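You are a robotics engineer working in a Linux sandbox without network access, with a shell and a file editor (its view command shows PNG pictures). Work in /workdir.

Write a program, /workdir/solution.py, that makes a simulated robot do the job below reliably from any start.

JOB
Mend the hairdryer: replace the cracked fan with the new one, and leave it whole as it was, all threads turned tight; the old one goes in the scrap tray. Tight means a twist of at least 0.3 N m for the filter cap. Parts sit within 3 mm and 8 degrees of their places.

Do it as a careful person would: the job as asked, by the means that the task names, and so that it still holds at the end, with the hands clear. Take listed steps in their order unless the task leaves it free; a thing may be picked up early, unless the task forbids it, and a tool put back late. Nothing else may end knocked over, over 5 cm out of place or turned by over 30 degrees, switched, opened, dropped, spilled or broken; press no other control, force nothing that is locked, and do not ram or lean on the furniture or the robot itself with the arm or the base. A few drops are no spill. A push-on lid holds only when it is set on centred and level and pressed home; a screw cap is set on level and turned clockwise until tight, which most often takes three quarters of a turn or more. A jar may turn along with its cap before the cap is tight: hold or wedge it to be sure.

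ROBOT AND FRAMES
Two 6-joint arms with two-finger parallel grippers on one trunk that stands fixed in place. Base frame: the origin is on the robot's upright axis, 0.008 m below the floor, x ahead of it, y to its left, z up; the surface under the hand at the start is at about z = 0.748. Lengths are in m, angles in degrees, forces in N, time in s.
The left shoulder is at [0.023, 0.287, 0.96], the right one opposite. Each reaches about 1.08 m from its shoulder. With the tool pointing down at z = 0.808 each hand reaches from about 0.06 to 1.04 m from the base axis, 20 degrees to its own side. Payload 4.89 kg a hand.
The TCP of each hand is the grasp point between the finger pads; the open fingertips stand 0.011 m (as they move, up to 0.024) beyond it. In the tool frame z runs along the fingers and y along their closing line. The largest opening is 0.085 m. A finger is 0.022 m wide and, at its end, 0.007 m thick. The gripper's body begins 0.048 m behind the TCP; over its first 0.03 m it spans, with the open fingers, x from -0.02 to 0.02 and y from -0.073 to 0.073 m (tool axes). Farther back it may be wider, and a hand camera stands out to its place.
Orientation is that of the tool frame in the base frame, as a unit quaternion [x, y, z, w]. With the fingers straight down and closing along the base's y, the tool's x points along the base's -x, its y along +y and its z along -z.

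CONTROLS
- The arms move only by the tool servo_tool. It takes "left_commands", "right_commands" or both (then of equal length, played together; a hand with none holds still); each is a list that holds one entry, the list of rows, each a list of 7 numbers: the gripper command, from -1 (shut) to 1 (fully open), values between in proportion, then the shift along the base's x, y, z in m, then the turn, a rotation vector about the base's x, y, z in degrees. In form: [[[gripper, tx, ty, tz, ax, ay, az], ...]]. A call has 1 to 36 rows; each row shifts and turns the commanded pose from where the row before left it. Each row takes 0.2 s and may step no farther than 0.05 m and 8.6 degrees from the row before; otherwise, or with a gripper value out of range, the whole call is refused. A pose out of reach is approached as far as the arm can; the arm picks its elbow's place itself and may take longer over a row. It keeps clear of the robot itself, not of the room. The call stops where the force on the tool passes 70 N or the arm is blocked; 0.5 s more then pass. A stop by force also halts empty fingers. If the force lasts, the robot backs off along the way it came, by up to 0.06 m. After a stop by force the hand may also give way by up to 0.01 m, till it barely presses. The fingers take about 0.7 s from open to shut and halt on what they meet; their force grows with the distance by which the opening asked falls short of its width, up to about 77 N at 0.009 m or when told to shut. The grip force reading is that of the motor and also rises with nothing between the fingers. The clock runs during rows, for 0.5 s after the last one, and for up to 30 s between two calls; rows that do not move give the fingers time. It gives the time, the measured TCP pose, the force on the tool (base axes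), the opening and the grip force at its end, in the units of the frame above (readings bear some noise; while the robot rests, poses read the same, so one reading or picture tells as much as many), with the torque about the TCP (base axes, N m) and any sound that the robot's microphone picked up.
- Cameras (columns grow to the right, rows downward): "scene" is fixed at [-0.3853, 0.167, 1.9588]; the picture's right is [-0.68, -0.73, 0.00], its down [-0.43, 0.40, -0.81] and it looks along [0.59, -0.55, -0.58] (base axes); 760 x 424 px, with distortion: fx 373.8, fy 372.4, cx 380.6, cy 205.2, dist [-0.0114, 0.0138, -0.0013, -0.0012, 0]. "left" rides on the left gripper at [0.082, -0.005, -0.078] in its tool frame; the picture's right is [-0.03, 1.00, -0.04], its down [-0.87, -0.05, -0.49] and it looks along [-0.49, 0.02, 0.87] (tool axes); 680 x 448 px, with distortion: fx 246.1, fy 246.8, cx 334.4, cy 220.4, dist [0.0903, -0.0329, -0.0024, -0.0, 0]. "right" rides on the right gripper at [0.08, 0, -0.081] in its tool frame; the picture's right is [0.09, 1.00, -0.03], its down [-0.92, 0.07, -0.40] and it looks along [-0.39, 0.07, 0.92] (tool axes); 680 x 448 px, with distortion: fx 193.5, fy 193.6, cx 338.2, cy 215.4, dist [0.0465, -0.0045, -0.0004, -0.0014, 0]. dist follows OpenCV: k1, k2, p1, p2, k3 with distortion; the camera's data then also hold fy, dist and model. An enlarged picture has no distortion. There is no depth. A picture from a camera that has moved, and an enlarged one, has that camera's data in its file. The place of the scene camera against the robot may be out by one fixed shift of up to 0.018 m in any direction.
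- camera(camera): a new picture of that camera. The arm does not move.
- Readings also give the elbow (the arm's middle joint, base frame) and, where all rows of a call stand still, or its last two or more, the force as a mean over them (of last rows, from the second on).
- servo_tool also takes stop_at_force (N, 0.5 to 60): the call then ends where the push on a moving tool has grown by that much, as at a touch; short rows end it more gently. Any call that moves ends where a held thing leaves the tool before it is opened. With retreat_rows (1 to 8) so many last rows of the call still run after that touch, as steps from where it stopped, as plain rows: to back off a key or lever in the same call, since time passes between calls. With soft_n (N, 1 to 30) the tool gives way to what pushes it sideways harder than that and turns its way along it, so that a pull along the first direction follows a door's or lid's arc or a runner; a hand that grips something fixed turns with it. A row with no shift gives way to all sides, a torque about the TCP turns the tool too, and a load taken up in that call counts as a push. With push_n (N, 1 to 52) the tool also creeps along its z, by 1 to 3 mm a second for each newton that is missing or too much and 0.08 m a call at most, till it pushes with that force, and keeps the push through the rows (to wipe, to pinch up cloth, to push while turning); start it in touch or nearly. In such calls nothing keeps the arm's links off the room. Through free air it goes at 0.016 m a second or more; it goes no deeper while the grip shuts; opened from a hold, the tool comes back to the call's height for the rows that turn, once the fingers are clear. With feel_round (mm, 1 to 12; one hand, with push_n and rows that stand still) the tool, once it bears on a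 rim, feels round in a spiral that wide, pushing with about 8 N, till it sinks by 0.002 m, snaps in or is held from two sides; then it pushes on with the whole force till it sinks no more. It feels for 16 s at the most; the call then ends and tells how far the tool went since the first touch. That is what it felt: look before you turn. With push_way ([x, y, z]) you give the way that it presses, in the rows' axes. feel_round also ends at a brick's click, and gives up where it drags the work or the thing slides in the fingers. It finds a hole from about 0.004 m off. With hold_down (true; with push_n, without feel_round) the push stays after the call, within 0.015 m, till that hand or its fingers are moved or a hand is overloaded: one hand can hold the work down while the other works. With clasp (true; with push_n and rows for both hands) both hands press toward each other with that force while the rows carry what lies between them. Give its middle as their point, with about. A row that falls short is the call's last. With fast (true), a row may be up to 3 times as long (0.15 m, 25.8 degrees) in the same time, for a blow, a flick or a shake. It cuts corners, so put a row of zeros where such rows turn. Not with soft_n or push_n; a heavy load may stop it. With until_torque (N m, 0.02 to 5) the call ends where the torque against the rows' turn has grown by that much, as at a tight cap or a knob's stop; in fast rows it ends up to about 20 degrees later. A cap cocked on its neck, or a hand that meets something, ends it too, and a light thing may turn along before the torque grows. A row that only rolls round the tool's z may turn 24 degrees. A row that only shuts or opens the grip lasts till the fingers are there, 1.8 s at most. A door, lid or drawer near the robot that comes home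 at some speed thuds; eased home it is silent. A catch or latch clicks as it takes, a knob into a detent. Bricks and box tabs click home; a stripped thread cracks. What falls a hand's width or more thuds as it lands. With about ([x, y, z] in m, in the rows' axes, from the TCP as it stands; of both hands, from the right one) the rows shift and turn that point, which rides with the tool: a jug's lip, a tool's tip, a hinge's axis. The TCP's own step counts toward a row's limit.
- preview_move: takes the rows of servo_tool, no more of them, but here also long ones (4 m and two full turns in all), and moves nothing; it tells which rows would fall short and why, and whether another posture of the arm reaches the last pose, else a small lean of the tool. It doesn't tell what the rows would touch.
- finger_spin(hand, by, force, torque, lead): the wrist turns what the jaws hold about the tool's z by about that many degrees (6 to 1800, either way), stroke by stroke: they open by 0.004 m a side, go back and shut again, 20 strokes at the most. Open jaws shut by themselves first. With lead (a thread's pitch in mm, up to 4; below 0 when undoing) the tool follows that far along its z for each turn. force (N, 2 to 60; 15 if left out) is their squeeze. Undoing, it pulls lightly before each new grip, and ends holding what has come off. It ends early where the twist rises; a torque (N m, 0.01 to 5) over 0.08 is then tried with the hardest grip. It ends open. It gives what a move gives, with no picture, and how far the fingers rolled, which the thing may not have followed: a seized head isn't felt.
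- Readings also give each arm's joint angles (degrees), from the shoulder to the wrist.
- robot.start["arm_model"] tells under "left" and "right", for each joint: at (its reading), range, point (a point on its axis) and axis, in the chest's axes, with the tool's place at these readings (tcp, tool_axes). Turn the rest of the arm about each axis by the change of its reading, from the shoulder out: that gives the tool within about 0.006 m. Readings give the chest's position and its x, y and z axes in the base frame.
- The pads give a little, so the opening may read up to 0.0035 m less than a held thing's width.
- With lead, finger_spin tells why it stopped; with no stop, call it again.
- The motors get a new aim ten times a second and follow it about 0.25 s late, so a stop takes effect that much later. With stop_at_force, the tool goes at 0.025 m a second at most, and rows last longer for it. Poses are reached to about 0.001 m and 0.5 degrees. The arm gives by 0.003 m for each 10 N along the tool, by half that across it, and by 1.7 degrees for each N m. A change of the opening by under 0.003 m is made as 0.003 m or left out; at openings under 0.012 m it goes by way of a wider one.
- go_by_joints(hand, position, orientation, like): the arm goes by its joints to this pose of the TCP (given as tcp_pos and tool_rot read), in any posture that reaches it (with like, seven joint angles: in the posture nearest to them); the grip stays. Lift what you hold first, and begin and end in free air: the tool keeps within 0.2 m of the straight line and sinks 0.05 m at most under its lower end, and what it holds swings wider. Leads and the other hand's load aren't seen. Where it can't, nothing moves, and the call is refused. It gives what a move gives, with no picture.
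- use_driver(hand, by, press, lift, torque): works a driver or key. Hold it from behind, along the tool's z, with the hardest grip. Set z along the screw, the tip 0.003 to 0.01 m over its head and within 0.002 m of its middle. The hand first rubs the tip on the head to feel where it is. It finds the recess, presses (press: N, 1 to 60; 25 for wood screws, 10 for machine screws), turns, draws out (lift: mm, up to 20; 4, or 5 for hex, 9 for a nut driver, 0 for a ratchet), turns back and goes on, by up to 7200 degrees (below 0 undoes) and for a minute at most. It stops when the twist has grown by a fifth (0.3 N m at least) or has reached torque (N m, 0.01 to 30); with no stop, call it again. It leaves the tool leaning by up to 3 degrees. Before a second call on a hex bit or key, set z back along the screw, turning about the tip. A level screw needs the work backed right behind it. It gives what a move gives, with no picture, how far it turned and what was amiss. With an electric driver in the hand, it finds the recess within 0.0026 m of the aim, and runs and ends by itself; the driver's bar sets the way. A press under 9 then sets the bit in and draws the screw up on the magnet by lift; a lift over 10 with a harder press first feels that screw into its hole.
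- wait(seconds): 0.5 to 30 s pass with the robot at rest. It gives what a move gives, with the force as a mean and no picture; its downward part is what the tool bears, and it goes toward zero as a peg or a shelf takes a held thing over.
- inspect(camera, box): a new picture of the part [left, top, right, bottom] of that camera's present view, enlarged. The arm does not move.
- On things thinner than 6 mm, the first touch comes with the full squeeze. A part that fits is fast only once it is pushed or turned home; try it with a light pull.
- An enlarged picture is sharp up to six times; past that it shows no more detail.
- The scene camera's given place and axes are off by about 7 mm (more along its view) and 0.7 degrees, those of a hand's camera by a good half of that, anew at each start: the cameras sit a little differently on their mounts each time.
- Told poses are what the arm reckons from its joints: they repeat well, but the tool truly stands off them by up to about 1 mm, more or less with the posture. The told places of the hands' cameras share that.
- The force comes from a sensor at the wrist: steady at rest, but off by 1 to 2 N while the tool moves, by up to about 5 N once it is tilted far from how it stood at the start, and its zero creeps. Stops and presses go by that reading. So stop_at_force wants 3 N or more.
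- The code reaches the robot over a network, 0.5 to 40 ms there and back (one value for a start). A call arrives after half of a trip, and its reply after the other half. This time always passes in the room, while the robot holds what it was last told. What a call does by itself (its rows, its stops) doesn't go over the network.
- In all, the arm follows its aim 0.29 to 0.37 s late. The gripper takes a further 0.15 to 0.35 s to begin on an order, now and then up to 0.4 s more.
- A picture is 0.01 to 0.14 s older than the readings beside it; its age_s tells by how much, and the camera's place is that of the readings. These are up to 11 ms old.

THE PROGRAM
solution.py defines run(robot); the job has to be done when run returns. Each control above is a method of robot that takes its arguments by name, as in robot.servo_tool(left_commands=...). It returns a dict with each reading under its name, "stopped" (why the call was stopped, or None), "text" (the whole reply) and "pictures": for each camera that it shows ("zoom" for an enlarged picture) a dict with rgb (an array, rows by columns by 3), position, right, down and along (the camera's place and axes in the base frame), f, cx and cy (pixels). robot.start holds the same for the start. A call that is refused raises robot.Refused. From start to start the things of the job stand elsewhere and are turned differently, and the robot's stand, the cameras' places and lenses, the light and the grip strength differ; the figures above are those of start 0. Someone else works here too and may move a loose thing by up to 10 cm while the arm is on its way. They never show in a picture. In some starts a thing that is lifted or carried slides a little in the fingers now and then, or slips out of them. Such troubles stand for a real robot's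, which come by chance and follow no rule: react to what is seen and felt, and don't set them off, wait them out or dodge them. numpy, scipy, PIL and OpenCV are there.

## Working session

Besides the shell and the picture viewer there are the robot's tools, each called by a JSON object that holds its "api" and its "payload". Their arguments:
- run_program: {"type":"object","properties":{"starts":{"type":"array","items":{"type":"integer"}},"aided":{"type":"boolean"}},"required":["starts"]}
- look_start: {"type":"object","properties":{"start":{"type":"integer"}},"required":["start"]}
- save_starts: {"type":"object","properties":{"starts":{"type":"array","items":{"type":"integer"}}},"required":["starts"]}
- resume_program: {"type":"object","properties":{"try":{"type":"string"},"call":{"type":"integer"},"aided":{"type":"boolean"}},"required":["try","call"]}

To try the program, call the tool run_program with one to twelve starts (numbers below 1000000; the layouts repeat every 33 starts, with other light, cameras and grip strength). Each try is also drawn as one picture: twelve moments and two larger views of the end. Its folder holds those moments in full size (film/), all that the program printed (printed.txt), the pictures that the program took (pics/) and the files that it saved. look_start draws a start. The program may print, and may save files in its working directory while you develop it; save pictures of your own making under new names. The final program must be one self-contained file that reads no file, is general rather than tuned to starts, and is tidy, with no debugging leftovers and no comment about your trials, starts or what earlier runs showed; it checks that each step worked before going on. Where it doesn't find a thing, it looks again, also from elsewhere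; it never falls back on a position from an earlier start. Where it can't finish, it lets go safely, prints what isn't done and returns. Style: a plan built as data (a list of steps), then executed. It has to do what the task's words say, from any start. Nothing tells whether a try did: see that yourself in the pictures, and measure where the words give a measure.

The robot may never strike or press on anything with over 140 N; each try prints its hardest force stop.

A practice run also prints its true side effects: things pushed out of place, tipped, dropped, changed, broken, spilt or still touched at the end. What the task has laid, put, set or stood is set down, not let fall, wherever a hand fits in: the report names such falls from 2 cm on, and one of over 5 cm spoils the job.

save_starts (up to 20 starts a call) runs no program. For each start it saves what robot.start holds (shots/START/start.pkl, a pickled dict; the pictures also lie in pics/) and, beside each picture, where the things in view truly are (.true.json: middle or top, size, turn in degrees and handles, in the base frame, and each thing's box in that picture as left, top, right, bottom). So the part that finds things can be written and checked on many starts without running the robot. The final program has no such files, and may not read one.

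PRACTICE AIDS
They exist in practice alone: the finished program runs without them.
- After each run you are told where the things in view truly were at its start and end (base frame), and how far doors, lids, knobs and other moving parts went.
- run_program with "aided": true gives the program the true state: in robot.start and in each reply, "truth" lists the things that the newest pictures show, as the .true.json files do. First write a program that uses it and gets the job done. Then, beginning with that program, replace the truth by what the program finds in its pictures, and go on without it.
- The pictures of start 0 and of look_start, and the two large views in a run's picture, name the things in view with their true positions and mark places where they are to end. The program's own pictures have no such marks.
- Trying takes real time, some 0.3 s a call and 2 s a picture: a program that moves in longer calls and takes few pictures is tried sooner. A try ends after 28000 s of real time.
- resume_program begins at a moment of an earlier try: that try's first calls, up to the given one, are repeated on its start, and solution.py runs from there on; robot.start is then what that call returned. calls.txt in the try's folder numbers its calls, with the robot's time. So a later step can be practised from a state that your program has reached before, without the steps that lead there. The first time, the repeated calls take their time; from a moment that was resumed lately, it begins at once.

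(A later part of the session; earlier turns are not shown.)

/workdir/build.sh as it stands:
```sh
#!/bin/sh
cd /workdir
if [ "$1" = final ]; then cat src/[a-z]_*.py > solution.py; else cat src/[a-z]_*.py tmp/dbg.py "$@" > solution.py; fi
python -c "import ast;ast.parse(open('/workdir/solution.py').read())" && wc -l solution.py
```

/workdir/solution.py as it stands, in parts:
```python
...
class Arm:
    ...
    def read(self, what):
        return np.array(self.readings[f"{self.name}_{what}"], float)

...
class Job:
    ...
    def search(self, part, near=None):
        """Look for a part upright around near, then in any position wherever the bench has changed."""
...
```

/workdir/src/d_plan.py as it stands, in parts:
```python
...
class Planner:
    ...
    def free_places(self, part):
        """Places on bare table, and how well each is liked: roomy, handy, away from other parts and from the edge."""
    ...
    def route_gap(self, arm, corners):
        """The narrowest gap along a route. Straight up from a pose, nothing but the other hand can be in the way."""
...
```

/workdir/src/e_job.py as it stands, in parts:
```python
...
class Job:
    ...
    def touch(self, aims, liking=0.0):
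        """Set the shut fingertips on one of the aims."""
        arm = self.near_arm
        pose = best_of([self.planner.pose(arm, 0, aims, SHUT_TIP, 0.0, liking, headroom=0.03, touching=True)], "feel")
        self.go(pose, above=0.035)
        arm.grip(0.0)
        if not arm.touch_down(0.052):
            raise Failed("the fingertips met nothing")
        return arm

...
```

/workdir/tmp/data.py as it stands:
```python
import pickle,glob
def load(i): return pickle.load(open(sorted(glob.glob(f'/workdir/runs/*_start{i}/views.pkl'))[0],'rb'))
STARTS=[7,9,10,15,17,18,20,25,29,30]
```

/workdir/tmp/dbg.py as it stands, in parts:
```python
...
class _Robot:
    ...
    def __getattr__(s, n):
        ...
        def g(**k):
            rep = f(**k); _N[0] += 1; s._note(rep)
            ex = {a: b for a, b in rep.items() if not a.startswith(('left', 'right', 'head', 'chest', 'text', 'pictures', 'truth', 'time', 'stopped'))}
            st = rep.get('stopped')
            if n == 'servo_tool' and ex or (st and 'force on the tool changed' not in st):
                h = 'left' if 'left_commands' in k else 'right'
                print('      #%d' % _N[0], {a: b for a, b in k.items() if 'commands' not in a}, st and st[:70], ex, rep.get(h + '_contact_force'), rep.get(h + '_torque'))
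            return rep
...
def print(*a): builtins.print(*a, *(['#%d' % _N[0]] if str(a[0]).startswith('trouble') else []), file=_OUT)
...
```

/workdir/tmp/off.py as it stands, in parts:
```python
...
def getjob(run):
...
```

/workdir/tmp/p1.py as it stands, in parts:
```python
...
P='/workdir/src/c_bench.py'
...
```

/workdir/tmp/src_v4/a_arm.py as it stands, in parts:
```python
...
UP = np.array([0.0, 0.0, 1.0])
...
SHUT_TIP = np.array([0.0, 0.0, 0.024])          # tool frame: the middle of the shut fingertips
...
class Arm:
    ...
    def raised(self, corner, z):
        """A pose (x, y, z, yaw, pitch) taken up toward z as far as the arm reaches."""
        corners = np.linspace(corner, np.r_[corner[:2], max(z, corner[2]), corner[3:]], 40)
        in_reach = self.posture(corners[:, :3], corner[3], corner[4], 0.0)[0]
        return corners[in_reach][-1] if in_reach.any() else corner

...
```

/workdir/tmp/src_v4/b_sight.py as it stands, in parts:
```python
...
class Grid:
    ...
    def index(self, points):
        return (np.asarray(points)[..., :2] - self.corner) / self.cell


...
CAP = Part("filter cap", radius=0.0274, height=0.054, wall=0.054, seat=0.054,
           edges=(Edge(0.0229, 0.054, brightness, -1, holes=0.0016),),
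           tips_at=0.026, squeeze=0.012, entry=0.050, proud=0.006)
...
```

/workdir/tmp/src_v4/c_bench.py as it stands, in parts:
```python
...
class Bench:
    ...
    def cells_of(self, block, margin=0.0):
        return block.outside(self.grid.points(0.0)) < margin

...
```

View /workdir/runs/045_start193/film.png

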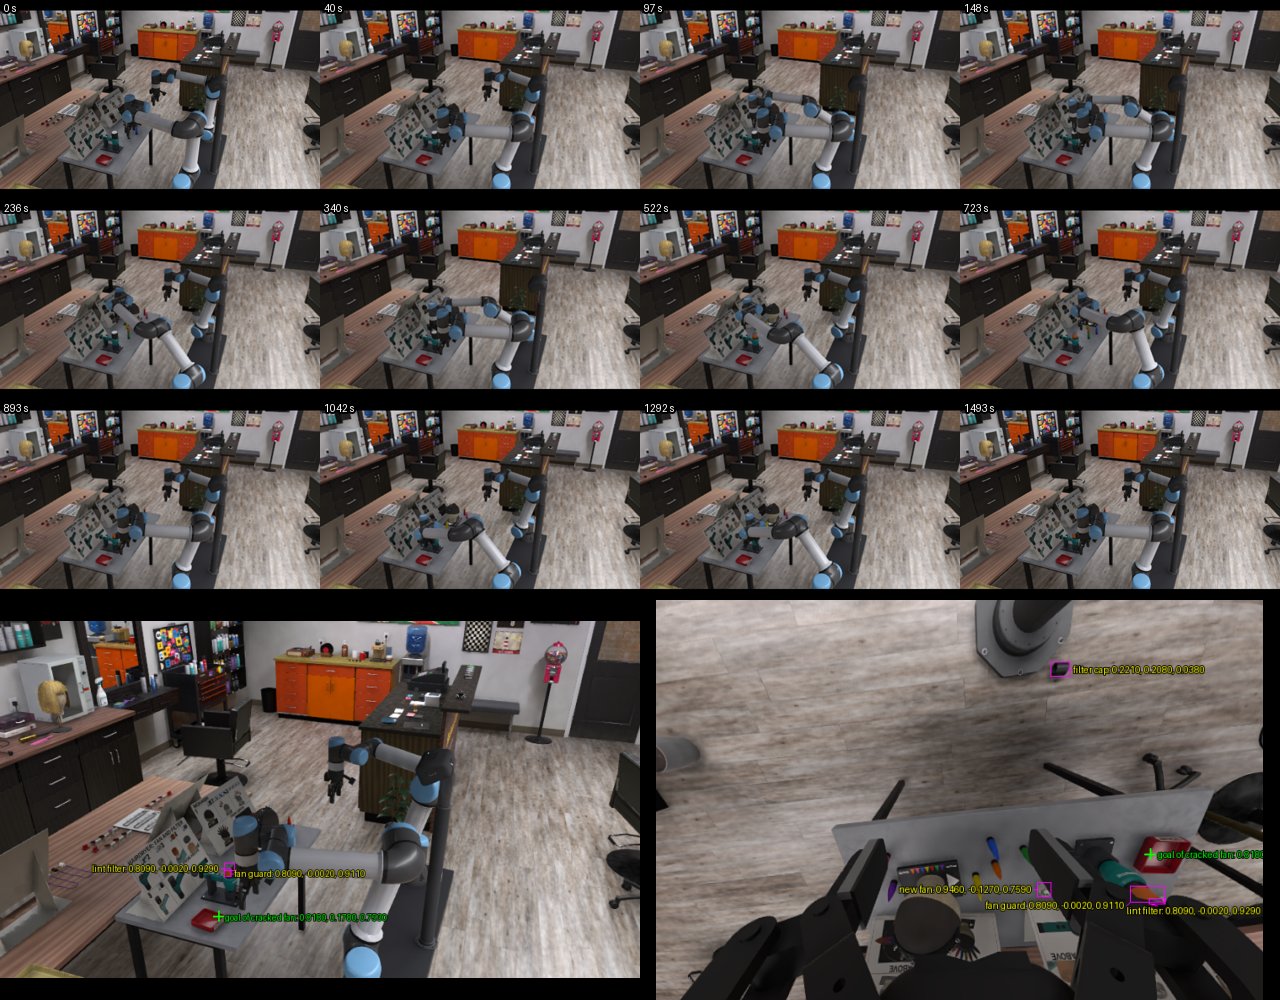

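```bash
cd /workdir && sed -i 's/if not arm.touch_down(0.052):/if not arm.touch_down(0.07):/' src/e_job.py && cat src/b_sight.py | sed -n 1,125p && sed -n 168,405p src/b_sight.py
```

```text
# --------------------------------------------------------------------------- pictures

def brightness(rgb):
    return np.log(rgb.mean(axis=-1) + 8.0)


def warmth(rgb):
    """High on brown, near zero on grey, low on red and teal."""
    red, green, blue = np.moveaxis(np.log(rgb + 12.0), -1, 0)
    return green - blue - 0.5 * np.abs(red - green)


def orangeness(rgb):
    return 3.0 * (rgb[..., 0] - rgb[..., 2]) / (rgb.sum(axis=-1) + 30.0)


def redness(rgb):
    return np.log((rgb[..., 0] + 10.0) / (rgb[..., 1:].max(axis=-1) + 10.0))


def tealness(rgb):
    return np.log((rgb[..., 1:].min(axis=-1) + 10.0) / (rgb[..., 0] + 10.0))


def disc(radius):
    """Structuring element; the radius is in cells."""
    size = 2 * int(round(radius)) + 1
    return cv2.getStructuringElement(cv2.MORPH_ELLIPSE, (size, size))


class Grid:
    """Level raster: rows run along the base's x, columns along its y."""

    def __init__(self, middle, half_size, cell):
        self.cell = cell
        self.corner = np.asarray(middle)[:2] - half_size
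        self.shape = tuple(np.round(2 * np.broadcast_to(half_size, 2) / cell).astype(int) + 1)

    def points(self, z):
        index = np.moveaxis(np.indices(self.shape), 0, -1)
        return np.dstack([self.corner + index * self.cell, np.full(self.shape, z)])

    def place(self, index, z):
        return at_height(self.corner + np.asarray(index) * self.cell, z)

    def index(self, points):
        return (np.asarray(points)[..., :2] - self.corner) / self.cell


class View:
    """A picture from a hand's camera, placed with that camera's latest calibration."""

    def __init__(self, picture, arm):
        self.picture, self.arm = picture, arm
        self.tcp, self.tool, self.opening = arm.position, arm.axes, arm.opening
        self.rgb = np.asarray(picture["rgb"], np.float32)
        self.told_axes = np.column_stack([picture["right"], picture["down"], picture["along"]])

    @property
    def origin(self):
        return self.picture["position"] + self.tool @ self.arm.camera_shift

    @property
    def axes(self):
        return Rotation.from_rotvec(self.tool @ self.arm.camera_turn).as_matrix() @ self.told_axes

    def sights(self, points):
        """Lines of sight to points, in the camera's own frame."""
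        return (points - self.origin) @ self.axes

    def pixels(self, sights):
        lens = self.picture
        depth = np.maximum(sights[..., 2], 1e-4)
        x, y = sights[..., 0] / depth, sights[..., 1] / depth
        k1, k2, p1, p2, k3 = np.zeros(5) if lens.get("dist") is None else lens["dist"]
        r2 = np.minimum(x * x + y * y, (lens["cx"] ** 2 + lens["cy"] ** 2) / lens["f"] ** 2)
        radial = 1 + r2 * (k1 + r2 * (k2 + r2 * k3))
        u = x * radial + 2 * p1 * x * y + p2 * (r2 + 2 * x * x)
        v = y * radial + 2 * p2 * x * y + p1 * (r2 + 2 * y * y)
        return lens["f"] * u + lens["cx"], lens.get("fy", lens["f"]) * v + lens["cy"]

    def meet(self, sights, point, normal=UP):
        """Where lines of sight meet a plane."""
        rays = sights @ self.axes.T
        return self.origin + rays * ((point - self.origin) @ normal / (rays @ normal))[..., None]

    def sample(self, points):
        """The colours at a 2-D array of points, and which of the points lie inside the picture."""
        u, v = self.pixels(self.sights(points))
        inside = (u > 1) & (v > 1) & (u < self.rgb.shape[1] - 2) & (v < self.rgb.shape[0] - 2)
        u, v = (np.clip(a, -9, 9999).astype(np.float32) for a in (u, v))
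        return cv2.remap(self.rgb, u, v, cv2.INTER_LINEAR, borderMode=cv2.BORDER_REPLICATE), inside

    def past_fingers(self, points):
        """Which points the gripper cannot hide."""
        eye, rays = (self.origin - self.tcp) @ self.tool, (points - self.origin) @ self.tool
        cross = eye + rays * ((eye[0] - 0.014) / np.maximum(-rays[..., :1], 1e-6))
        return (cross[..., 2] > tip_length(self.opening) + 0.004) | (np.abs(cross[..., 1]) > 0.085)

    def top_view(self, grid, z):
        """The picture laid out on a level plane, and where that is valid."""
        points = grid.points(z)
        rgb, inside = self.sample(points)
        return rgb, inside & self.past_fingers(points)


# --------------------------------------------------------------------------- round parts

@dataclass(frozen=True)
class Edge:
    """A circle on a part, across which a shade changes."""
    radius: float
    height: float           # over the part's foot
    shade: object
    outward: int            # +1 where the shade rises outward, -1 where it falls
    half: int = 0           # +1: seen on the camera's side only, -1: on the far side only
    holes: float = 0.0      # radius of dark holes to be filled in beforehand

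    def shades(self, rgb, cell):
        shades = self.shade(rgb).astype(np.float32)
        return cv2.morphologyEx(shades, cv2.MORPH_CLOSE, disc(self.holes // cell)) if self.holes else shades


MOTOR = Part("motor", radius=0.0210, height=0.010, wall=0.0, seat=0.0385, edges=(Edge(0.0084, 0.0, brightness, -1),))
USUAL_SCALE = 1.02
DRYER_HEIGHT = 0.178        # from the table to the closed cap's top
HANDLE_DEPTH = 0.063        # of the handle's top under the closed cap's top
TRAY_FLOOR, TRAY_RIM = 0.004, 0.028


def slopes(shades):
    """The direction in which the shade rises, as complex numbers of length near 1 on every clear edge."""
    down, right = np.gradient(cv2.GaussianBlur(shades, (0, 0), 0.9))
    return (down + 1j * right) / np.sqrt(down ** 2 + right ** 2 + 0.03 ** 2)


def ring_mean(field, radius, turns):
    """Round each cell, the mean of a complex field on a circle, unwound by so many turns (radius in cells)."""
    rows, columns = np.ogrid[-int(radius) - 3:int(radius) + 4, -int(radius) - 3:int(radius) + 4]
    offsets = -rows - 1j * columns
    ring = np.exp(-0.5 * ((np.abs(offsets) - radius) / 0.6) ** 2)
    kernel = ring / ring.sum() * np.exp(-1j * turns * np.angle(offsets))
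    return fftconvolve(field, kernel.astype(np.complex64), "same")


def part_match(views, grid, part, scale, foot_z):
    """For each cell, how well the pictures show the part standing upright there (about 1 at best)."""
    total, count = 0.0, 0.1 * len(views)
    for view, edge in itertools.product(views, part.edges):
        points = grid.points(foot_z + scale * edge.height)
        rgb, valid = view.sample(points)
        if len(views) > 1:
            valid &= view.past_fingers(points)
        field, radius = slopes(edge.shades(rgb, grid.cell)), scale * edge.radius / grid.cell
        match = ring_mean(field, radius, 1)
        if edge.half:
            side = edge.half * unit((view.origin - points)[..., :2] + 1e-9) @ [1.0, 1.0j]
            match = match + (ring_mean(field, radius, 0) / side + ring_mean(field, radius, 2) * side) / 2
        total, count = total + edge.outward * match.real * valid, count + valid
    return total / count


def peaks(score, count, spacing):
    """Indices of the highest local maxima, best first."""
    tops = np.argwhere((score == ndimage.maximum_filter(score, spacing)) & (score > 0.1))
    return tops[np.argsort(-score[tuple(tops.T)])[:count]]


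def likely_feet(view, part, scale, near, within, count=1):
    """The places around near where one picture best shows the part standing upright."""
    cell = max(0.0004, 1.2 * np.linalg.norm(near - view.origin) / view.picture["f"])
    grid = Grid(near, within + 1.3 * part.radius, cell)
    score = part_match([view], grid, part, scale, near[2]) * (apart(grid.points(0.0), near) <= within)
    return [grid.place(index, near[2]) for index in peaks(score, count, int(0.01 / cell))]


def trace_edge(view, edge, scale, foot, band, axis=UP):
    """Lines of sight to the edge within band of where it is expected, and how many were looked for."""
    cell, radius = 0.0001, scale * edge.radius
    first = unit(np.cross(axis, [0.0, 1.0, 0.0]))
    angles = np.arange(0.0, 2 * np.pi, cell / radius)
    outward = np.outer(np.cos(angles), first) + np.outer(np.sin(angles), np.cross(axis, first))
    offsets = np.arange(-band - 0.004, band + 0.004, cell)
    centre = foot + scale * edge.height * axis
    rgb, inside = view.sample(centre + outward[:, None] * (radius + offsets)[None, :, None])
    blur = max(2.0, 0.8 * np.linalg.norm(centre - view.origin) / view.picture["f"] / cell)
    rise = edge.outward * blur * ndimage.gaussian_filter(edge.shades(rgb, cell), (3.0, blur), order=(0, 1))
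    spokes = np.linspace(0, len(angles), 120, endpoint=False).astype(int)
    spokes = spokes[edge.half * outward[spokes] @ (view.origin - centre) >= max(edge.half, 0) * radius]
    rise = np.where(inside & (np.abs(offsets) <= band), rise, 0.0)[spokes]
    found = offsets[rise.argmax(axis=1)]
    clear = (rise.max(axis=1) > 0.025) & (np.abs(found) < band - cell)
    points = centre + outward[spokes] * (radius + found)[:, None]
    return view.sights(points[clear]), len(spokes)


def edge_misses(view, sights, edge, scale, foot, axis=UP):
    """How far traced points lie off the edge of a part with this foot and axis."""
    centre = foot + scale * edge.height * axis
    return np.linalg.norm(view.meet(sights, centre, axis) - centre, axis=-1) - scale * edge.radius


@dataclass
class Sighting:
    foot: np.ndarray
    axis: np.ndarray
    match: float            # share of the part's edges that the picture shows


def fit_part(view, part, scale, foot, free_height=False, hinge=None, axis=UP):
    """Fit the part's edges to one picture: its place on the level, and if asked its height and its tilt about hinge."""
    free = np.array([True, True, free_height, hinge is not None])
    hinge = np.zeros(3) if hinge is None else hinge

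    def posed(values):
        change = np.zeros(4)
        change[free] = values
        return foot + change[:3], Rotation.from_rotvec(hinge * change[3] / part.radius).apply(axis)

    def misses(values):
        return np.concatenate([edge_misses(view, sights, edge, scale, *posed(values))
                               for edge, (sights, _) in zip(part.edges, traces)])

    values = np.zeros(free.sum())
    for band in (0.0025, 0.0014, 0.0008):
        place, direction = posed(values)
        traces = [trace_edge(view, edge, scale, place, band, direction) for edge in part.edges]
        if sum(len(sights) for sights, _ in traces) < 20:
            return Sighting(foot, axis, 0.0)
        values = least_squares(misses, values, loss="cauchy", f_scale=band / 6, bounds=(-0.02, 0.02),
                               x_scale=0.001, gtol=None).x
    match = np.sum(np.abs(misses(values)) < 0.0004) / sum(count for _, count in traces)
    return Sighting(*posed(values), match)


def recognise(view, part, scale, foot, axis=UP):
    """Like fit_part, but with no match where the picture shows what the part should not."""
    fit = fit_part(view, part, scale, foot, axis=axis)
    belied = fit_part(view, replace(part, edges=part.belied_by), scale, fit.foot, axis=axis).match > 0.55
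    return replace(fit, match=0.0) if belied else fit


def outlines(eye, middles, axes, radius, length):
    """For n cylinders, a path round what is seen of each: its nearer end, one side, its farther end, the other side."""
    along = np.sum((eye - middles) * axes, axis=1, keepdims=True)
    toward = eye - middles - along * axes
    limb = np.arccos(np.minimum(radius / np.linalg.norm(toward, axis=1, keepdims=True), 1.0))
    steps, turning_points = np.arange(49), [0, 28, 32, 44, 48]
    angles = np.interp(steps, [0, 28], [-2 * np.pi, 0.0]) + limb * np.interp(steps, turning_points, [1, 1, 1, -1, -1])
    heights = np.sign(along) * length / 2 * np.interp(steps, turning_points, [1, 1, -1, -1, 1])
    frames = np.stack([unit(toward), np.cross(axes, unit(toward)), axes], axis=1)
    return middles[:, None] + np.dstack([radius * np.cos(angles), radius * np.sin(angles), heights]) @ frames


def fit_outline(views, part, scale, ground):
    """Fit the part's wall, in any position on or a little over a spot, to several pictures: middle, axis and match."""
    grid, radius, length = Grid(ground, 0.1, 0.0006), scale * part.radius, scale * part.wall
    fields = []
    for view in views:
        rgb, inside = view.sample(grid.points(ground[2]))
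        field = np.mean([slopes(np.log(colour + 8.0)) ** 2 for colour in np.moveaxis(rgb, -1, 0)], axis=0)
        fields.append(ndimage.gaussian_filter(field * inside, 1.0))

    def matches(poses):
        total = 0.0
        for view, field in zip(views, fields):
            points = outlines(view.origin, poses[:, :3], unit(poses[:, 3:]), radius, length)
            path = grid.index(view.meet(view.sights(points), ground))
            cells = np.clip(np.round((path[:, 1:] + path[:, :-1]) / 2), 0, grid.shape[0] - 1).astype(int)
            normals = np.diff(path, axis=1) @ [1.0j, -1.0] + 1e-9
            agreed = (field[cells[..., 0], cells[..., 1]] * normals.conj() / normals).real
            total += np.average(agreed, axis=1, weights=np.abs(normals)) / len(views)
        return total

    axes = np.array([np.sin(np.radians(tilt)) * heading(angle) + np.cos(np.radians(tilt)) * UP
                     for tilt, step in ((0, 360), (15, 45), (40, 24), (65, 18), (90, 14.4))
                     for angle in np.arange(0.0, 360.0, step)])
    places = Grid(ground, 0.03, 0.002).points(ground[2]).reshape(-1, 3)
    batches = [np.hstack([places + (lift + scale * part.rest_height(tilt_of(axis))) * UP, 0 * places + radius * axis])
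               for axis in axes for lift in (-0.001, 0.004, 0.01)]
    chance = np.random.default_rng(0)
    for spread in np.geomspace(0.002, 0.0002, 10):
        poses, match = np.vstack(batches), np.concatenate([matches(batch) for batch in batches])
        best = poses[np.argsort(-match)[:200]]
        batches = [best] + [best + chance.normal(0.0, spread, best.shape) for _ in range(20)]
    return best[0, :3], unit(best[0, 3:]), match.max()


def fit_fallen(views, part, scale, ground, likely_axis):
    """The part on a spot, whichever way up it is."""
    middle, axis, match = fit_outline(views, part, scale, ground)

    def evidence(fit):
        facing = [view for view in views if unit(view.origin - fit.foot - part.wall * fit.axis) @ fit.axis > 0.2]
        top_shown = max((recognise(view, part, scale, fit.foot, fit.axis).match for view in facing), default=0.35)
        return top_shown + fit.axis @ (UP if part.either_way else 0.25 * likely_axis)

    return max((Sighting(middle - scale * part.wall / 2 * way, way, match) for way in (axis, -axis)), key=evidence)


def changes(before, after, grid, z):
    """For each cell, the share of pictures, taken twice from the same poses, in which it has changed."""
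    changed, seen = 0.0, 1.0
    for old, new in zip(before, after):
        (old_rgb, valid), (new_rgb, _) = old.top_view(grid, z), new.top_view(grid, z)
        ratio = cv2.GaussianBlur(np.log((new_rgb + 12.0) / (old_rgb + 12.0)), (0, 0), 1.0)
        if valid.any():
            change = np.abs(ratio - np.median(ratio[valid], axis=0)).max(axis=-1)
            changed, seen = changed + np.clip(change / 0.4 - 0.125, 0.0, 1.0) * valid, seen + valid
    return changed / seen


def handle_heading(views, top, scale):
    """The way the teal handle points from the dryer's axis, and how teal that strip is (0 to 1)."""
    angles = np.arange(-180.0, 180.0, 0.5)
    along, across = (a.ravel() for a in np.meshgrid(np.linspace(0.04, 0.118, 20), np.linspace(-0.016, 0.016, 13)))
    strips = top + scale * (heading(angles)[:, None] * along[:, None] + heading(angles + 90)[:, None] * across[:, None]
                            - (HANDLE_DEPTH + 0.015) * UP)
    teal, seen = 0.0, len(along)
    for view in views:
        rgb, inside = view.sample(strips)
        valid = inside & view.past_fingers(strips)
        teal, seen = teal + np.sum((tealness(rgb) > 0.3) & valid, axis=1), seen + valid.sum(axis=1)
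    share = ndimage.gaussian_filter1d(teal / seen, 3, mode="wrap")
    return angles[share.argmax()], share.max()


def find_dryer(views, middle):
    """The middle of the cap's top: a light disc in a dark rim with a teal handle below it. None if not seen."""
    grid = Grid(middle, np.array([0.24, 0.36]), 0.002)
    heights = np.arange(0.885, 0.965, 0.006)
    score = np.dstack([part_match(views, grid, CAP, USUAL_SCALE, z - USUAL_SCALE * CAP.height) for z in heights])
    tops = [(grid.place(index[:2], heights[index[2]]), score[tuple(index)]) for index in peaks(score, 8, 15)]
    rated = [(ring * handle_heading(views, top, USUAL_SCALE)[1], top) for top, ring in tops]
    rating, top = max(rated, key=lambda pair: pair[0], default=(0.0, None))
    return top if rating > 0.12 else None


def calibrate_camera(arm, views, top, scale, cap_known):
    """Set the camera's true place on its hand from pictures of the cap. Gives the middle of the cap's top."""
    edge, traced = CAP.edges[0], []
    for view in views:
        fits = [fit_part(view, CAP, scale, foot, free_height=True)
                for lift in (-0.006, 0.0, 0.006)
                for foot in likely_feet(view, CAP, scale, top + (lift - scale * CAP.height) * UP, 0.014)]
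        best = max(fits, key=lambda fit: fit.match, default=None)
        if best and best.match > 0.6:
            traced.append((view, trace_edge(view, edge, scale, best.foot, 0.0008)[0]))
    if len(traced) < len(views) - 1:
        raise Failed(f"the {arm.name} camera does not see the filter cap clearly")

    def applied(values):
        arm.camera_shift, arm.camera_turn = values[:3] * 0.003, values[3:6] * 0.005
        return top if cap_known else top + 0.02 * np.r_[values[6:], 0.0]

    def misses(values):
        foot = applied(values) - scale * CAP.height * UP
        return np.concatenate([edge_misses(view, sights, edge, scale, foot) / 0.0002 for view, sights in traced]
                              + [np.tile(0.3 * values, 60)])

    return applied(least_squares(misses, np.zeros(8), loss="soft_l1").x)
```

```bash
cd /workdir && sed -i "s/'truth', 'time', 'stopped'))/'truth', 'time', 'stopped', 'stops'))/" tmp/dbg.py && ./build.sh final && awk 'length>120' solution.py | wc -l && python - <<'E'
import ast,re,collections
src=open('/workdir/solution.py').read(); t=ast.parse(src)
words=collections.Counter(re.findall(r'[A-Za-z_]\w*',src))
names=set()
for n in ast.walk(t):
    if isinstance(n,(ast.FunctionDef,ast.ClassDef)): names.add(n.name)
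    if isinstance(n,ast.Name) and isinstance(n.ctx,ast.Store): names.add(n.id)
    if isinstance(n,ast.arg): names.add(n.arg)
    if isinstance(n,ast.alias): names.add((n.asname or n.name))
print('used once:',[n for n in names if words[n]<2])
print([l for l in src.splitlines() if re.search(r'truth|open\(|pickle|start \d|run \d|debug',l)])
E
cp -r src tmp/src_v5
```

```text
1760 solution.py
0
used once: []
[]
```

{"api": "run_program", "payload": {"starts": [200,201,202,203,204,205,206,207,208,209,210,211]}}

```text
start 200: the program ran to its end; ended at 169 s after 107 calls; force stops 0; side effects: none; picture: runs/046_start200/film.png
truly, at the start (base frame, m): new fan middle [0.682, -0.048, 0.754], turned 137.0 degrees; filter cap middle [0.749, 0.113, 0.899], turned -88.0 degrees; scrap tray inside top [0.748, 0.307, 0.748], turned -82.0 degrees; hair color box middle [0.642, -0.165, 0.822], turned 157.0 degrees
truly, at the end (base frame, m): new fan middle [0.682, -0.048, 0.754], turned 137.0 degrees; filter cap middle [0.749, 0.113, 0.899], turned -88.0 degrees; scrap tray inside top [0.748, 0.307, 0.748], turned -82.0 degrees; display head middle [0.72, -0.388, 0.857], turned -81.0 degrees
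look the bench over
measure the hairdryer
trouble: the left hand has no free way
measure the hairdryer
trouble: the left hand has no free way
measure the hairdryer
trouble: the left hand has no free way
measure the hairdryer
trouble: the left hand has no free way
measure the hairdryer
trouble: the left hand has no free way
not done: measure the hairdryer
not done: find the new fan
not done: unscrew the filter cap
not done: put the filter cap aside
not done: put the fan guard aside, with the lint filter on it
not done: see where the scrap tray is
not done: pull the cracked fan off
not done: lay the cracked fan in the scrap tray
not done: see that the cracked fan lies in the tray
not done: put the new fan on the shaft
not done: press the new fan home
not done: put the fan guard and the lint filter back
not done: feel that guard and filter are seated
not done: set the filter cap on its thread
not done: screw the filter cap tight
not done: feel that the filter cap is home
not done: see that the cracked fan lies in the tray
not done: take the hands clear

start 201: the program ran to its end; ended at 1110 s after 756 calls; force stops 0; side effects: none; picture: runs/046_start201/film.png
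truly, at the start (base frame, m): new fan middle [0.706, -0.16, 0.742], turned -152.0 degrees; filter cap middle [0.792, -0.026, 0.888], turned -93.0 degrees; scrap tray inside top [0.807, 0.133, 0.737], turned -86.0 degrees; hair color box middle [0.661, -0.045, 0.81], turned 21.0 degrees; dry shampoo can middle [0.734, -0.334, 0.828], turned -13.0 degrees; cordless hairdryer middle [0.851, -0.029, 0.815], turned -93.0 degrees; scrap tray middle [0.807, 0.133, 0.746], turned -86.0 degrees; blue hair spike middle [0.663, -0.331, 0.779], turned -145.0 degrees; display head middle [0.79, -0.501, 0.843], turned -97.0 degrees; green hair spike middle [0.737, -0.265, 0.774], turned -124.0 degrees
truly, at the end (base frame, m): filter cap middle [0.793, -0.025, 0.888], turned -174.0 degrees; cracked fan middle [0.807, 0.133, 0.746], turned -114.0 degrees; scrap tray inside top [0.807, 0.133, 0.737], turned -86.0 degrees; dry shampoo can middle [0.734, -0.334, 0.828], turned -13.0 degrees; blue hair spike middle [0.663, -0.331, 0.779], turned -145.0 degrees
look the bench over
measure the hairdryer
find the new fan
unscrew the filter cap
put the filter cap aside
put the fan guard aside, with the lint filter on it
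see where the scrap tray is
pull the cracked fan off
lay the cracked fan in the scrap tray
see that the cracked fan lies in the tray
put the new fan on the shaft
press the new fan home
put the fan guard and the lint filter back
feel that guard and filter are seated
set the filter cap on its thread
screw the filter cap tight
the filter cap took a twist of 0.77 N m
feel that the filter cap is home
see that the cracked fan lies in the tray
take the hands clear
the hairdryer is mended

start 202: the program ran to its end; ended at 990 s after 657 calls; force stops 0; side effects: none; picture: runs/046_start202/film.png
truly, at the start (base frame, m): new fan middle [0.754, -0.247, 0.756], turned -53.0 degrees; filter cap middle [0.781, -0.133, 0.898], turned -93.0 degrees; scrap tray inside top [0.817, 0.017, 0.751], turned -86.0 degrees
truly, at the end (base frame, m): filter cap middle [0.782, -0.133, 0.898], turned -85.0 degrees; cracked fan middle [0.815, 0.017, 0.76], turned -98.0 degrees; scrap tray inside top [0.817, 0.017, 0.751], turned -86.0 degrees; blue hair spike middle [0.674, -0.489, 0.791], turned -69.0 degrees; green hair spike middle [0.7, -0.383, 0.786], turned -130.0 degrees
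look the bench over
measure the hairdryer
find the new fan
unscrew the filter cap
put the filter cap aside
put the fan guard aside, with the lint filter on it
see where the scrap tray is
pull the cracked fan off
lay the cracked fan in the scrap tray
see that the cracked fan lies in the tray
put the new fan on the shaft
press the new fan home
put the fan guard and the lint filter back
feel that guard and filter are seated
set the filter cap on its thread
screw the filter cap tight
the filter cap took a twist of 0.77 N m
feel that the filter cap is home
see that the cracked fan lies in the tray
take the hands clear
the hairdryer is mended

start 203: the program ran to its end; ended at 1145 s after 758 calls; force stops 0; side effects: none; picture: runs/046_start203/film.png
truly, at the start (base frame, m): new fan middle [0.687, -0.166, 0.739], turned 54.0 degrees; filter cap middle [0.737, -0.082, 0.882], turned -90.0 degrees; scrap tray inside top [0.768, 0.082, 0.734], turned -99.0 degrees; cordless hairdryer middle [0.795, -0.081, 0.81], turned -90.0 degrees; scrap tray middle [0.768, 0.082, 0.744], turned -99.0 degrees; green hair spike middle [0.743, -0.293, 0.774], turned -110.0 degrees
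truly, at the end (base frame, m): filter cap middle [0.737, -0.081, 0.882], turned -84.0 degrees; cracked fan middle [0.769, 0.081, 0.743], turned -52.0 degrees; scrap tray inside top [0.769, 0.082, 0.734], turned -99.0 degrees
look the bench over
measure the hairdryer
find the new fan
unscrew the filter cap
put the filter cap aside
put the fan guard aside, with the lint filter on it
see where the scrap tray is
pull the cracked fan off
lay the cracked fan in the scrap tray
see that the cracked fan lies in the tray
put the new fan on the shaft
press the new fan home
put the fan guard and the lint filter back
feel that guard and filter are seated
set the filter cap on its thread
screw the filter cap tight
the filter cap took a twist of 0.75 N m
feel that the filter cap is home
see that the cracked fan lies in the tray
take the hands clear
the hairdryer is mended

start 204: the program ran to its end; ended at 1188 s after 767 calls; force stops 0; side effects: none; picture: runs/046_start204/film.png
truly, at the start (base frame, m): new fan middle [0.75, -0.015, 0.746], turned 81.0 degrees; filter cap middle [0.835, 0.147, 0.897], turned -85.0 degrees; scrap tray inside top [0.858, 0.32, 0.74], turned -71.0 degrees
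truly, at the end (base frame, m): filter cap middle [0.836, 0.148, 0.897], turned 11.0 degrees; cracked fan middle [0.859, 0.319, 0.75], turned -146.0 degrees; scrap tray inside top [0.858, 0.32, 0.74], turned -71.0 degrees
look the bench over
measure the hairdryer
find the new fan
unscrew the filter cap
put the filter cap aside
put the fan guard aside, with the lint filter on it
see where the scrap tray is
pull the cracked fan off
lay the cracked fan in the scrap tray
see that the cracked fan lies in the tray
put the new fan on the shaft
press the new fan home
put the fan guard and the lint filter back
feel that guard and filter are seated
set the filter cap on its thread
screw the filter cap tight
the filter cap took a twist of 0.83 N m
feel that the filter cap is home
see that the cracked fan lies in the tray
take the hands clear
the hairdryer is mended

start 205: the program ran to its end; ended at 1084 s after 703 calls; force stops 0; side effects: none; picture: runs/046_start205/film.png
truly, at the start (base frame, m): new fan middle [0.735, -0.188, 0.748], turned 1.0 degrees; filter cap middle [0.779, -0.114, 0.888], turned -94.0 degrees; scrap tray inside top [0.817, 0.042, 0.742], turned -84.0 degrees; hair color box middle [0.646, -0.3, 0.816], turned -14.0 degrees; blue hair spike middle [0.677, -0.367, 0.786], turned -72.0 degrees; hair spray can middle [0.802, -0.286, 0.844], turned -176.0 degrees; green hair spike middle [0.734, -0.348, 0.781], turned -91.0 degrees; display head middle [0.713, -0.545, 0.85], turned -60.0 degrees
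truly, at the end (base frame, m): filter cap middle [0.778, -0.113, 0.888], turned -95.0 degrees; cracked fan middle [0.818, 0.041, 0.752], turned -6.0 degrees; scrap tray inside top [0.818, 0.043, 0.742], turned -84.0 degrees; hair color box middle [0.646, -0.3, 0.816], turned -14.0 degrees; display head middle [0.713, -0.545, 0.85], turned -60.0 degrees; blue hair spike middle [0.677, -0.367, 0.786], turned -72.0 degrees
look the bench over
measure the hairdryer
find the new fan
unscrew the filter cap
put the filter cap aside
put the fan guard aside, with the lint filter on it
see where the scrap tray is
pull the cracked fan off
lay the cracked fan in the scrap tray
see that the cracked fan lies in the tray
put the new fan on the shaft
press the new fan home
put the fan guard and the lint filter back
feel that guard and filter are seated
set the filter cap on its thread
screw the filter cap tight
the filter cap took a twist of 0.79 N m
feel that the filter cap is home
see that the cracked fan lies in the tray
take the hands clear
the hairdryer is mended

start 206: the program ran to its end; ended at 999 s after 654 calls; force stops 0; side effects: none; picture: runs/046_start206/film.png
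truly, at the start (base frame, m): new fan middle [0.678, -0.068, 0.752], turned -30.0 degrees; filter cap middle [0.749, -0.17, 0.898], turned -96.0 degrees; scrap tray inside top [0.807, -0.02, 0.746], turned -100.0 degrees; blue hair spike middle [0.637, -0.464, 0.788], turned -127.0 degrees; display head middle [0.741, -0.681, 0.85], turned -149.0 degrees; green hair spike middle [0.657, -0.371, 0.783], turned -70.0 degrees; cordless hairdryer middle [0.807, -0.176, 0.824], turned -96.0 degrees; scrap tray middle [0.807, -0.02, 0.756], turned -100.0 degrees; yellow hair spike middle [0.803, -0.488, 0.79], turned -84.0 degrees; orange hair spike middle [0.803, -0.415, 0.777], turned -106.0 degrees
truly, at the end (base frame, m): new fan middle [0.749, -0.17, 0.895], turned -40.0 degrees; filter cap middle [0.749, -0.17, 0.898], turned -7.0 degrees; cracked fan middle [0.808, -0.022, 0.756], turned -117.0 degrees; scrap tray inside top [0.808, -0.021, 0.746], turned -100.0 degrees; blue hair spike middle [0.637, -0.464, 0.788], turned -127.0 degrees; green hair spike middle [0.657, -0.371, 0.783], turned -70.0 degrees
look the bench over
measure the hairdryer
find the new fan
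unscrew the filter cap
put the filter cap aside
put the fan guard aside, with the lint filter on it
see where the scrap tray is
pull the cracked fan off
lay the cracked fan in the scrap tray
see that the cracked fan lies in the tray
put the new fan on the shaft
press the new fan home
put the fan guard and the lint filter back
feel that guard and filter are seated
set the filter cap on its thread
screw the filter cap tight
the filter cap took a twist of 0.81 N m
feel that the filter cap is home
see that the cracked fan lies in the tray
take the hands clear
the hairdryer is mended

start 207: the program ran to its end; ended at 1147 s after 767 calls; force stops 0; side effects: none; picture: runs/046_start207/film.png
truly, at the start (base frame, m): new fan middle [0.726, 0.116, 0.747], turned -177.0 degrees; filter cap middle [0.781, 0.003, 0.887], turned -87.0 degrees; scrap tray inside top [0.832, -0.118, 0.741], turned -116.0 degrees; silver shampoo bottle middle [0.661, -0.134, 0.832], turned -169.0 degrees; scalp massager middle [0.865, 0.136, 0.816], turned 115.0 degrees; blue hair spike middle [0.688, -0.306, 0.787], turned -127.0 degrees; cordless hairdryer middle [0.838, 0.006, 0.817], turned -87.0 degrees; green hair spike middle [0.762, -0.229, 0.782], turned -105.0 degrees
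truly, at the end (base frame, m): new fan middle [0.781, 0.004, 0.885], turned 176.0 degrees; filter cap middle [0.781, 0.004, 0.887], turned 0.0 degrees; cracked fan middle [0.833, -0.118, 0.75], turned -91.0 degrees; scrap tray inside top [0.832, -0.118, 0.741], turned -116.0 degrees; display head middle [0.766, -0.49, 0.855], turned -105.0 degrees
look the bench over
measure the hairdryer
find the new fan
unscrew the filter cap
put the filter cap aside
put the fan guard aside, with the lint filter on it
see where the scrap tray is
pull the cracked fan off
lay the cracked fan in the scrap tray
see that the cracked fan lies in the tray
put the new fan on the shaft
press the new fan home
put the fan guard and the lint filter back
feel that guard and filter are seated
set the filter cap on its thread
screw the filter cap tight
the filter cap took a twist of 0.84 N m
feel that the filter cap is home
see that the cracked fan lies in the tray
take the hands clear
the hairdryer is mended

start 208: the program ran to its end; ended at 1055 s after 674 calls; force stops 0; side effects: none; picture: runs/046_start208/film.png
truly, at the start (base frame, m): new fan middle [0.924, -0.071, 0.759], turned -176.0 degrees; filter cap middle [0.792, 0.046, 0.899], turned -87.0 degrees; scrap tray inside top [0.788, 0.203, 0.753], turned -98.0 degrees; disinfectant jar middle [0.705, -0.155, 0.876], turned 163.0 degrees; blue hair spike middle [0.807, -0.264, 0.794], turned -53.0 degrees; green hair spike middle [0.83, -0.178, 0.789], turned -109.0 degrees; cordless hairdryer middle [0.849, 0.049, 0.829], turned -87.0 degrees; yellow hair spike middle [0.885, -0.287, 0.795], turned -125.0 degrees; orange hair spike middle [0.895, -0.228, 0.783], turned -42.0 degrees
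truly, at the end (base frame, m): filter cap middle [0.792, 0.046, 0.899], turned -107.0 degrees; cracked fan middle [0.786, 0.21, 0.763], turned -82.0 degrees; scrap tray inside top [0.788, 0.203, 0.753], turned -98.0 degrees
look the bench over
measure the hairdryer
find the new fan
unscrew the filter cap
put the filter cap aside
put the fan guard aside, with the lint filter on it
see where the scrap tray is
pull the cracked fan off
lay the cracked fan in the scrap tray
see that the cracked fan lies in the tray
put the new fan on the shaft
press the new fan home
put the fan guard and the lint filter back
feel that guard and filter are seated
set the filter cap on its thread
screw the filter cap tight
the filter cap took a twist of 1.11 N m
feel that the filter cap is home
see that the cracked fan lies in the tray
take the hands clear
the hairdryer is mended

start 209: the program ran to its end; ended at 1078 s after 745 calls; force stops 0; side effects: none; picture: runs/046_start209/film.png
truly, at the start (base frame, m): new fan middle [0.723, -0.141, 0.741], turned 63.0 degrees; filter cap middle [0.812, -0.007, 0.883], turned -95.0 degrees; scrap tray inside top [0.858, 0.186, 0.735], turned -103.0 degrees; blue hair spike middle [0.698, -0.28, 0.779], turned -94.0 degrees; green hair spike middle [0.744, -0.248, 0.774], turned -68.0 degrees; display head middle [0.731, -0.473, 0.845], turned -66.0 degrees
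truly, at the end (base frame, m): filter cap middle [0.813, -0.007, 0.883], turned 3.0 degrees; cracked fan middle [0.858, 0.186, 0.745], turned -111.0 degrees; scrap tray inside top [0.858, 0.186, 0.735], turned -103.0 degrees; display head middle [0.731, -0.473, 0.845], turned -66.0 degrees
look the bench over
measure the hairdryer
find the new fan
unscrew the filter cap
put the filter cap aside
put the fan guard aside, with the lint filter on it
see where the scrap tray is
pull the cracked fan off
lay the cracked fan in the scrap tray
see that the cracked fan lies in the tray
put the new fan on the shaft
press the new fan home
put the fan guard and the lint filter back
feel that guard and filter are seated
set the filter cap on its thread
screw the filter cap tight
the filter cap took a twist of 0.69 N m
feel that the filter cap is home
see that the cracked fan lies in the tray
take the hands clear
the hairdryer is mended

start 210: the program ran to its end; ended at 1115 s after 711 calls; force stops 0; side effects: none; picture: runs/046_start210/film.png
truly, at the start (base frame, m): new fan middle [0.698, -0.062, 0.759], turned -40.0 degrees; filter cap middle [0.817, -0.013, 0.906], turned -85.0 degrees; scrap tray inside top [0.842, 0.165, 0.753], turned -87.0 degrees; blue hair spike middle [0.748, -0.316, 0.795], turned -47.0 degrees; silver shampoo bottle middle [0.87, -0.211, 0.844], turned 142.0 degrees; display head middle [0.807, -0.506, 0.858], turned -72.0 degrees; green hair spike middle [0.857, -0.287, 0.79], turned -47.0 degrees; cordless hairdryer middle [0.876, -0.008, 0.832], turned -85.0 degrees; yellow hair spike middle [0.941, -0.359, 0.797], turned -64.0 degrees; orange hair spike middle [0.953, -0.299, 0.784], turned -126.0 degrees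; scrap tray middle [0.842, 0.165, 0.762], turned -87.0 degrees
truly, at the end (base frame, m): filter cap middle [0.817, -0.013, 0.906], turned 1.0 degrees; cracked fan middle [0.843, 0.164, 0.762], turned -117.0 degrees; scrap tray inside top [0.842, 0.165, 0.753], turned -87.0 degrees
look the bench over
measure the hairdryer
find the new fan
unscrew the filter cap
put the filter cap aside
put the fan guard aside, with the lint filter on it
see where the scrap tray is
pull the cracked fan off
lay the cracked fan in the scrap tray
see that the cracked fan lies in the tray
put the new fan on the shaft
press the new fan home
put the fan guard and the lint filter back
feel that guard and filter are seated
set the filter cap on its thread
screw the filter cap tight
the filter cap took a twist of 0.79 N m
feel that the filter cap is home
see that the cracked fan lies in the tray
take the hands clear
the hairdryer is mended

start 211: the program ran to its end; ended at 1092 s after 707 calls; force stops 0; side effects: none; picture: runs/046_start211/film.png
truly, at the start (base frame, m): new fan middle [0.845, -0.148, 0.757], turned -11.0 degrees; filter cap middle [0.773, -0.014, 0.907], turned -88.0 degrees; scrap tray inside top [0.772, 0.18, 0.751], turned -87.0 degrees; blue hair spike middle [0.686, -0.313, 0.797], turned -45.0 degrees; scrap tray middle [0.772, 0.18, 0.761], turned -87.0 degrees; green hair spike middle [0.746, -0.218, 0.792], turned -120.0 degrees
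truly, at the end (base frame, m): filter cap middle [0.773, -0.013, 0.907], turned 13.0 degrees; cracked fan middle [0.772, 0.181, 0.761], turned -120.0 degrees; scrap tray inside top [0.772, 0.18, 0.751], turned -87.0 degrees; blue hair spike middle [0.686, -0.313, 0.797], turned -45.0 degrees
look the bench over
measure the hairdryer
find the new fan
unscrew the filter cap
put the filter cap aside
put the fan guard aside, with the lint filter on it
see where the scrap tray is
pull the cracked fan off
lay the cracked fan in the scrap tray
see that the cracked fan lies in the tray
put the new fan on the shaft
press the new fan home
put the fan guard and the lint filter back
feel that guard and filter are seated
set the filter cap on its thread
screw the filter cap tight
the filter cap took a twist of 0.73 N m
feel that the filter cap is home
see that the cracked fan lies in the tray
take the hands clear
the hairdryer is mended
```

```bash
cd /workdir && ./build.sh
```

```text
1850 solution.py
```

{"api": "run_program", "payload": {"starts": [200], "aided": true}}

```text
start 200: the program ran to its end; ended at 188 s after 134 calls; force stops 0; side effects: none; picture: runs/047_start200/film.png
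truly, at the start (base frame, m): new fan middle [0.682, -0.048, 0.754], turned 137.0 degrees; filter cap middle [0.749, 0.113, 0.899], turned -88.0 degrees; scrap tray inside top [0.748, 0.307, 0.748], turned -82.0 degrees; hair color box middle [0.642, -0.165, 0.822], turned 157.0 degrees
truly, at the end (base frame, m): new fan middle [0.682, -0.048, 0.754], turned 137.0 degrees; filter cap middle [0.749, 0.113, 0.899], turned -88.0 degrees; scrap tray inside top [0.748, 0.307, 0.748], turned -82.0 degrees; display head middle [0.72, -0.388, 0.857], turned -81.0 degrees
```

```bash
cd /workdir && grep -v "not done" runs/047_start200/log.txt | tr -s ' ' | cut -c1-160 | head -40; cat tmp/off.py
```

```text
look the bench over
 bench [750. 117. 921.] table 739.4 scale 1.020 heading 1.0 ([0.749, 0.113, 0.899], [0.871, 0.926]) [0.744, 0.763]
measure the hairdryer
 #34 travel left [0. 0. 0.] yaw -24 pitch 0 score 24.2
 #38 felt 4.8
trouble: the left hand has no free way #41
measure the hairdryer
 #58 travel left [0. 0. 0.] yaw -24 pitch 0 score 24.2
 #60 felt 4.6
trouble: the left hand has no free way #63
measure the hairdryer
 #79 travel left [0. 0. 0.] yaw -24 pitch 0 score 24.2
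 #81 felt 4.9
trouble: the left hand has no free way #84
measure the hairdryer
 #101 travel left [0. 0. 0.] yaw -24 pitch 0 score 24.2
 #103 felt 4.8
trouble: the left hand has no free way #106
measure the hairdryer
 #120 travel left [0. 0. 0.] yaw -24 pitch 0 score 24.2
 #122 felt 4.7
trouble: the left hand has no free way #125
calls 134 cpu 9
import sys,glob,time; sys.path.insert(0,'/workdir/tmp')
from data import *
exec(compile(''.join(open(f).read() for f in sorted(glob.glob('/workdir/src/[a-z]_*.py'))),'sol','exec'))
np.set_printoptions(precision=2,suppress=True,linewidth=200)
class FA:
    def __init__(s,n): s.name=n; s.camera_shift=np.zeros(3); s.camera_turn=np.zeros(3); s.opening=0.085
def get(i):
    d=load(i); arms={n:FA(n) for n in('left','right')}; V={}
    for v in d['views']:
        a=arms[v['hand']]; a.position=v['p']; a.axes=v['axes']; a.opening=v.get('w',0.085)
        V.setdefault(v['tag'],[]).append(View(v['pic'],a))
    return V,d['truth']
def getlog(run):
    d=pickle.load(open(sorted(glob.glob(f'/workdir/runs/{run}/log.pkl'))[-1],'rb')); out=[]
    for v in d['views']:
        a=FA(v['hand']); a.position=v['p']; a.axes=v['axes']; a.opening=v['w']; a.camera_shift=v['shift']; a.camera_turn=v['turn']
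        v['pic']['rgb']=cv2.imdecode(v['pic']['rgb'],1)
        w=View(v['pic'],a); w.rec=v; w.th={x['name']:x for x in v['truth'] or []}; out.append(w)
    return out,d['bench']
PARTS={p.name:p for p in globals().values() if isinstance(p,Part)}
SQ=False
def tile(v,S=360,text=None):
    im=v.rgb[::-1,::-1,::-1].astype(np.uint8) if hasattr(v,'rgb') else v
    k=S/max(im.shape[:2]); im=cv2.resize(im,None,fx=k,fy=k,interpolation=cv2.INTER_AREA); H=S*2//3 if im.shape[0]<0.7*im.shape[1] and not SQ else S; im=im[:H,:S]; o=np.zeros((H,S,3),np.uint8); o[:im.shape[0],:im.shape[1]]=im
    cv2.putText(o,text or '%d %s'%(v.rec['n'],v.rec['tag']),(3,14),0,0.45,(0,255,255),1); return o
def sheet(ims,cols,f='/workdir/tmp/a.png'):
    ims=list(ims)
    while len(ims)%cols: ims.append(ims[0]*0)
    cv2.imwrite(f,np.vstack([np.hstack(ims[i:i+cols]) for i in range(0,len(ims),cols)]))
import types,re
def getjob(run):
    V,b=getlog(run); n=int(re.search(r'start(\d+)',run).group(1))
    st=pickle.load(open(f'/workdir/shots/{n%33}/start.pkl','rb')); job=Job(types.SimpleNamespace(start=st,Refused=KeyError))
    for a in job.arms:
        last=[v for v in V if v.rec['hand']==a.name][-1]; a.camera_shift=last.rec['shift']; a.camera_turn=last.rec['turn']
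        for v in V:
            if v.rec['hand']==a.name: v.arm=a
    job.views=[v for v in V if v.rec['tag']=='survey']; job.map_bench(b['top'],b['table_z'])
    th={}
    for v in V: th.update(v.th)
    return job,V,th
import json
def shot(n):
    th={}
    for f in glob.glob(f'/workdir/shots/{n}/pics/*.true.json'):
        d=json.load(open(f)); d=d if isinstance(d,list) else next(v for v in d.values() if isinstance(v,list))
        for x in d:
            if 'centre' in x: th[(x['name'],tuple(x['centre']))]=x
    return list(th.values())
```

```bash
cd /workdir/tmp && cat > t31.py <<'E'
from off import *
job,V,th=getjob('047_start200'); b=job.bench; P=job.planner; arm=job.arms[0]
pl,lk=P.free_places(CAP)
pose=P.pose(arm,0,pl,SHUT_TIP,0.0,lk,headroom=0.03,touching=True)
print((pose.aim-b.top)*1e3,pose.aim,pose.yaw,pose.score)
start=np.r_[b.top+0.05*UP,-24,0]; end=np.r_[pose.position+0.035*UP,pose.yaw,0]
print('raised',arm.raised(end,1.1),end)
for z in (0.97,1.0,1.03,1.06):
    corners=[start,*(arm.raised(c,z) for c in (start,(start+end)/2,end)),end]
    print(z,P.route_gap(arm,corners))
im=cv2.applyColorMap((b.heights/0.26*255).astype(np.uint8),cv2.COLORMAP_JET); im[b.bare]=160; im[b.cells_of(b.tray)]=(80,80,255); im[b.cells_of(b.plate)]=40
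cv2.circle(im,tuple(int(v) for v in b.grid.index(pose.aim)[::-1]),4,(255,255,255),-1)
cv2.imwrite('a.png',cv2.resize(im[::-1,::-1],None,fx=1.6,fy=1.6))
E
python t31.py
```

```text
[ 130.   -110.   -181.56] [0.88 0.01 0.74] -10.72969376848545 0.01802055677450338
raised [  0.88   0.01   0.8  -10.73   0.  ] [  0.88   0.01   0.8  -10.73   0.  ]
0.97 -inf
1.0 -inf
1.03 -inf
1.06 -inf
```

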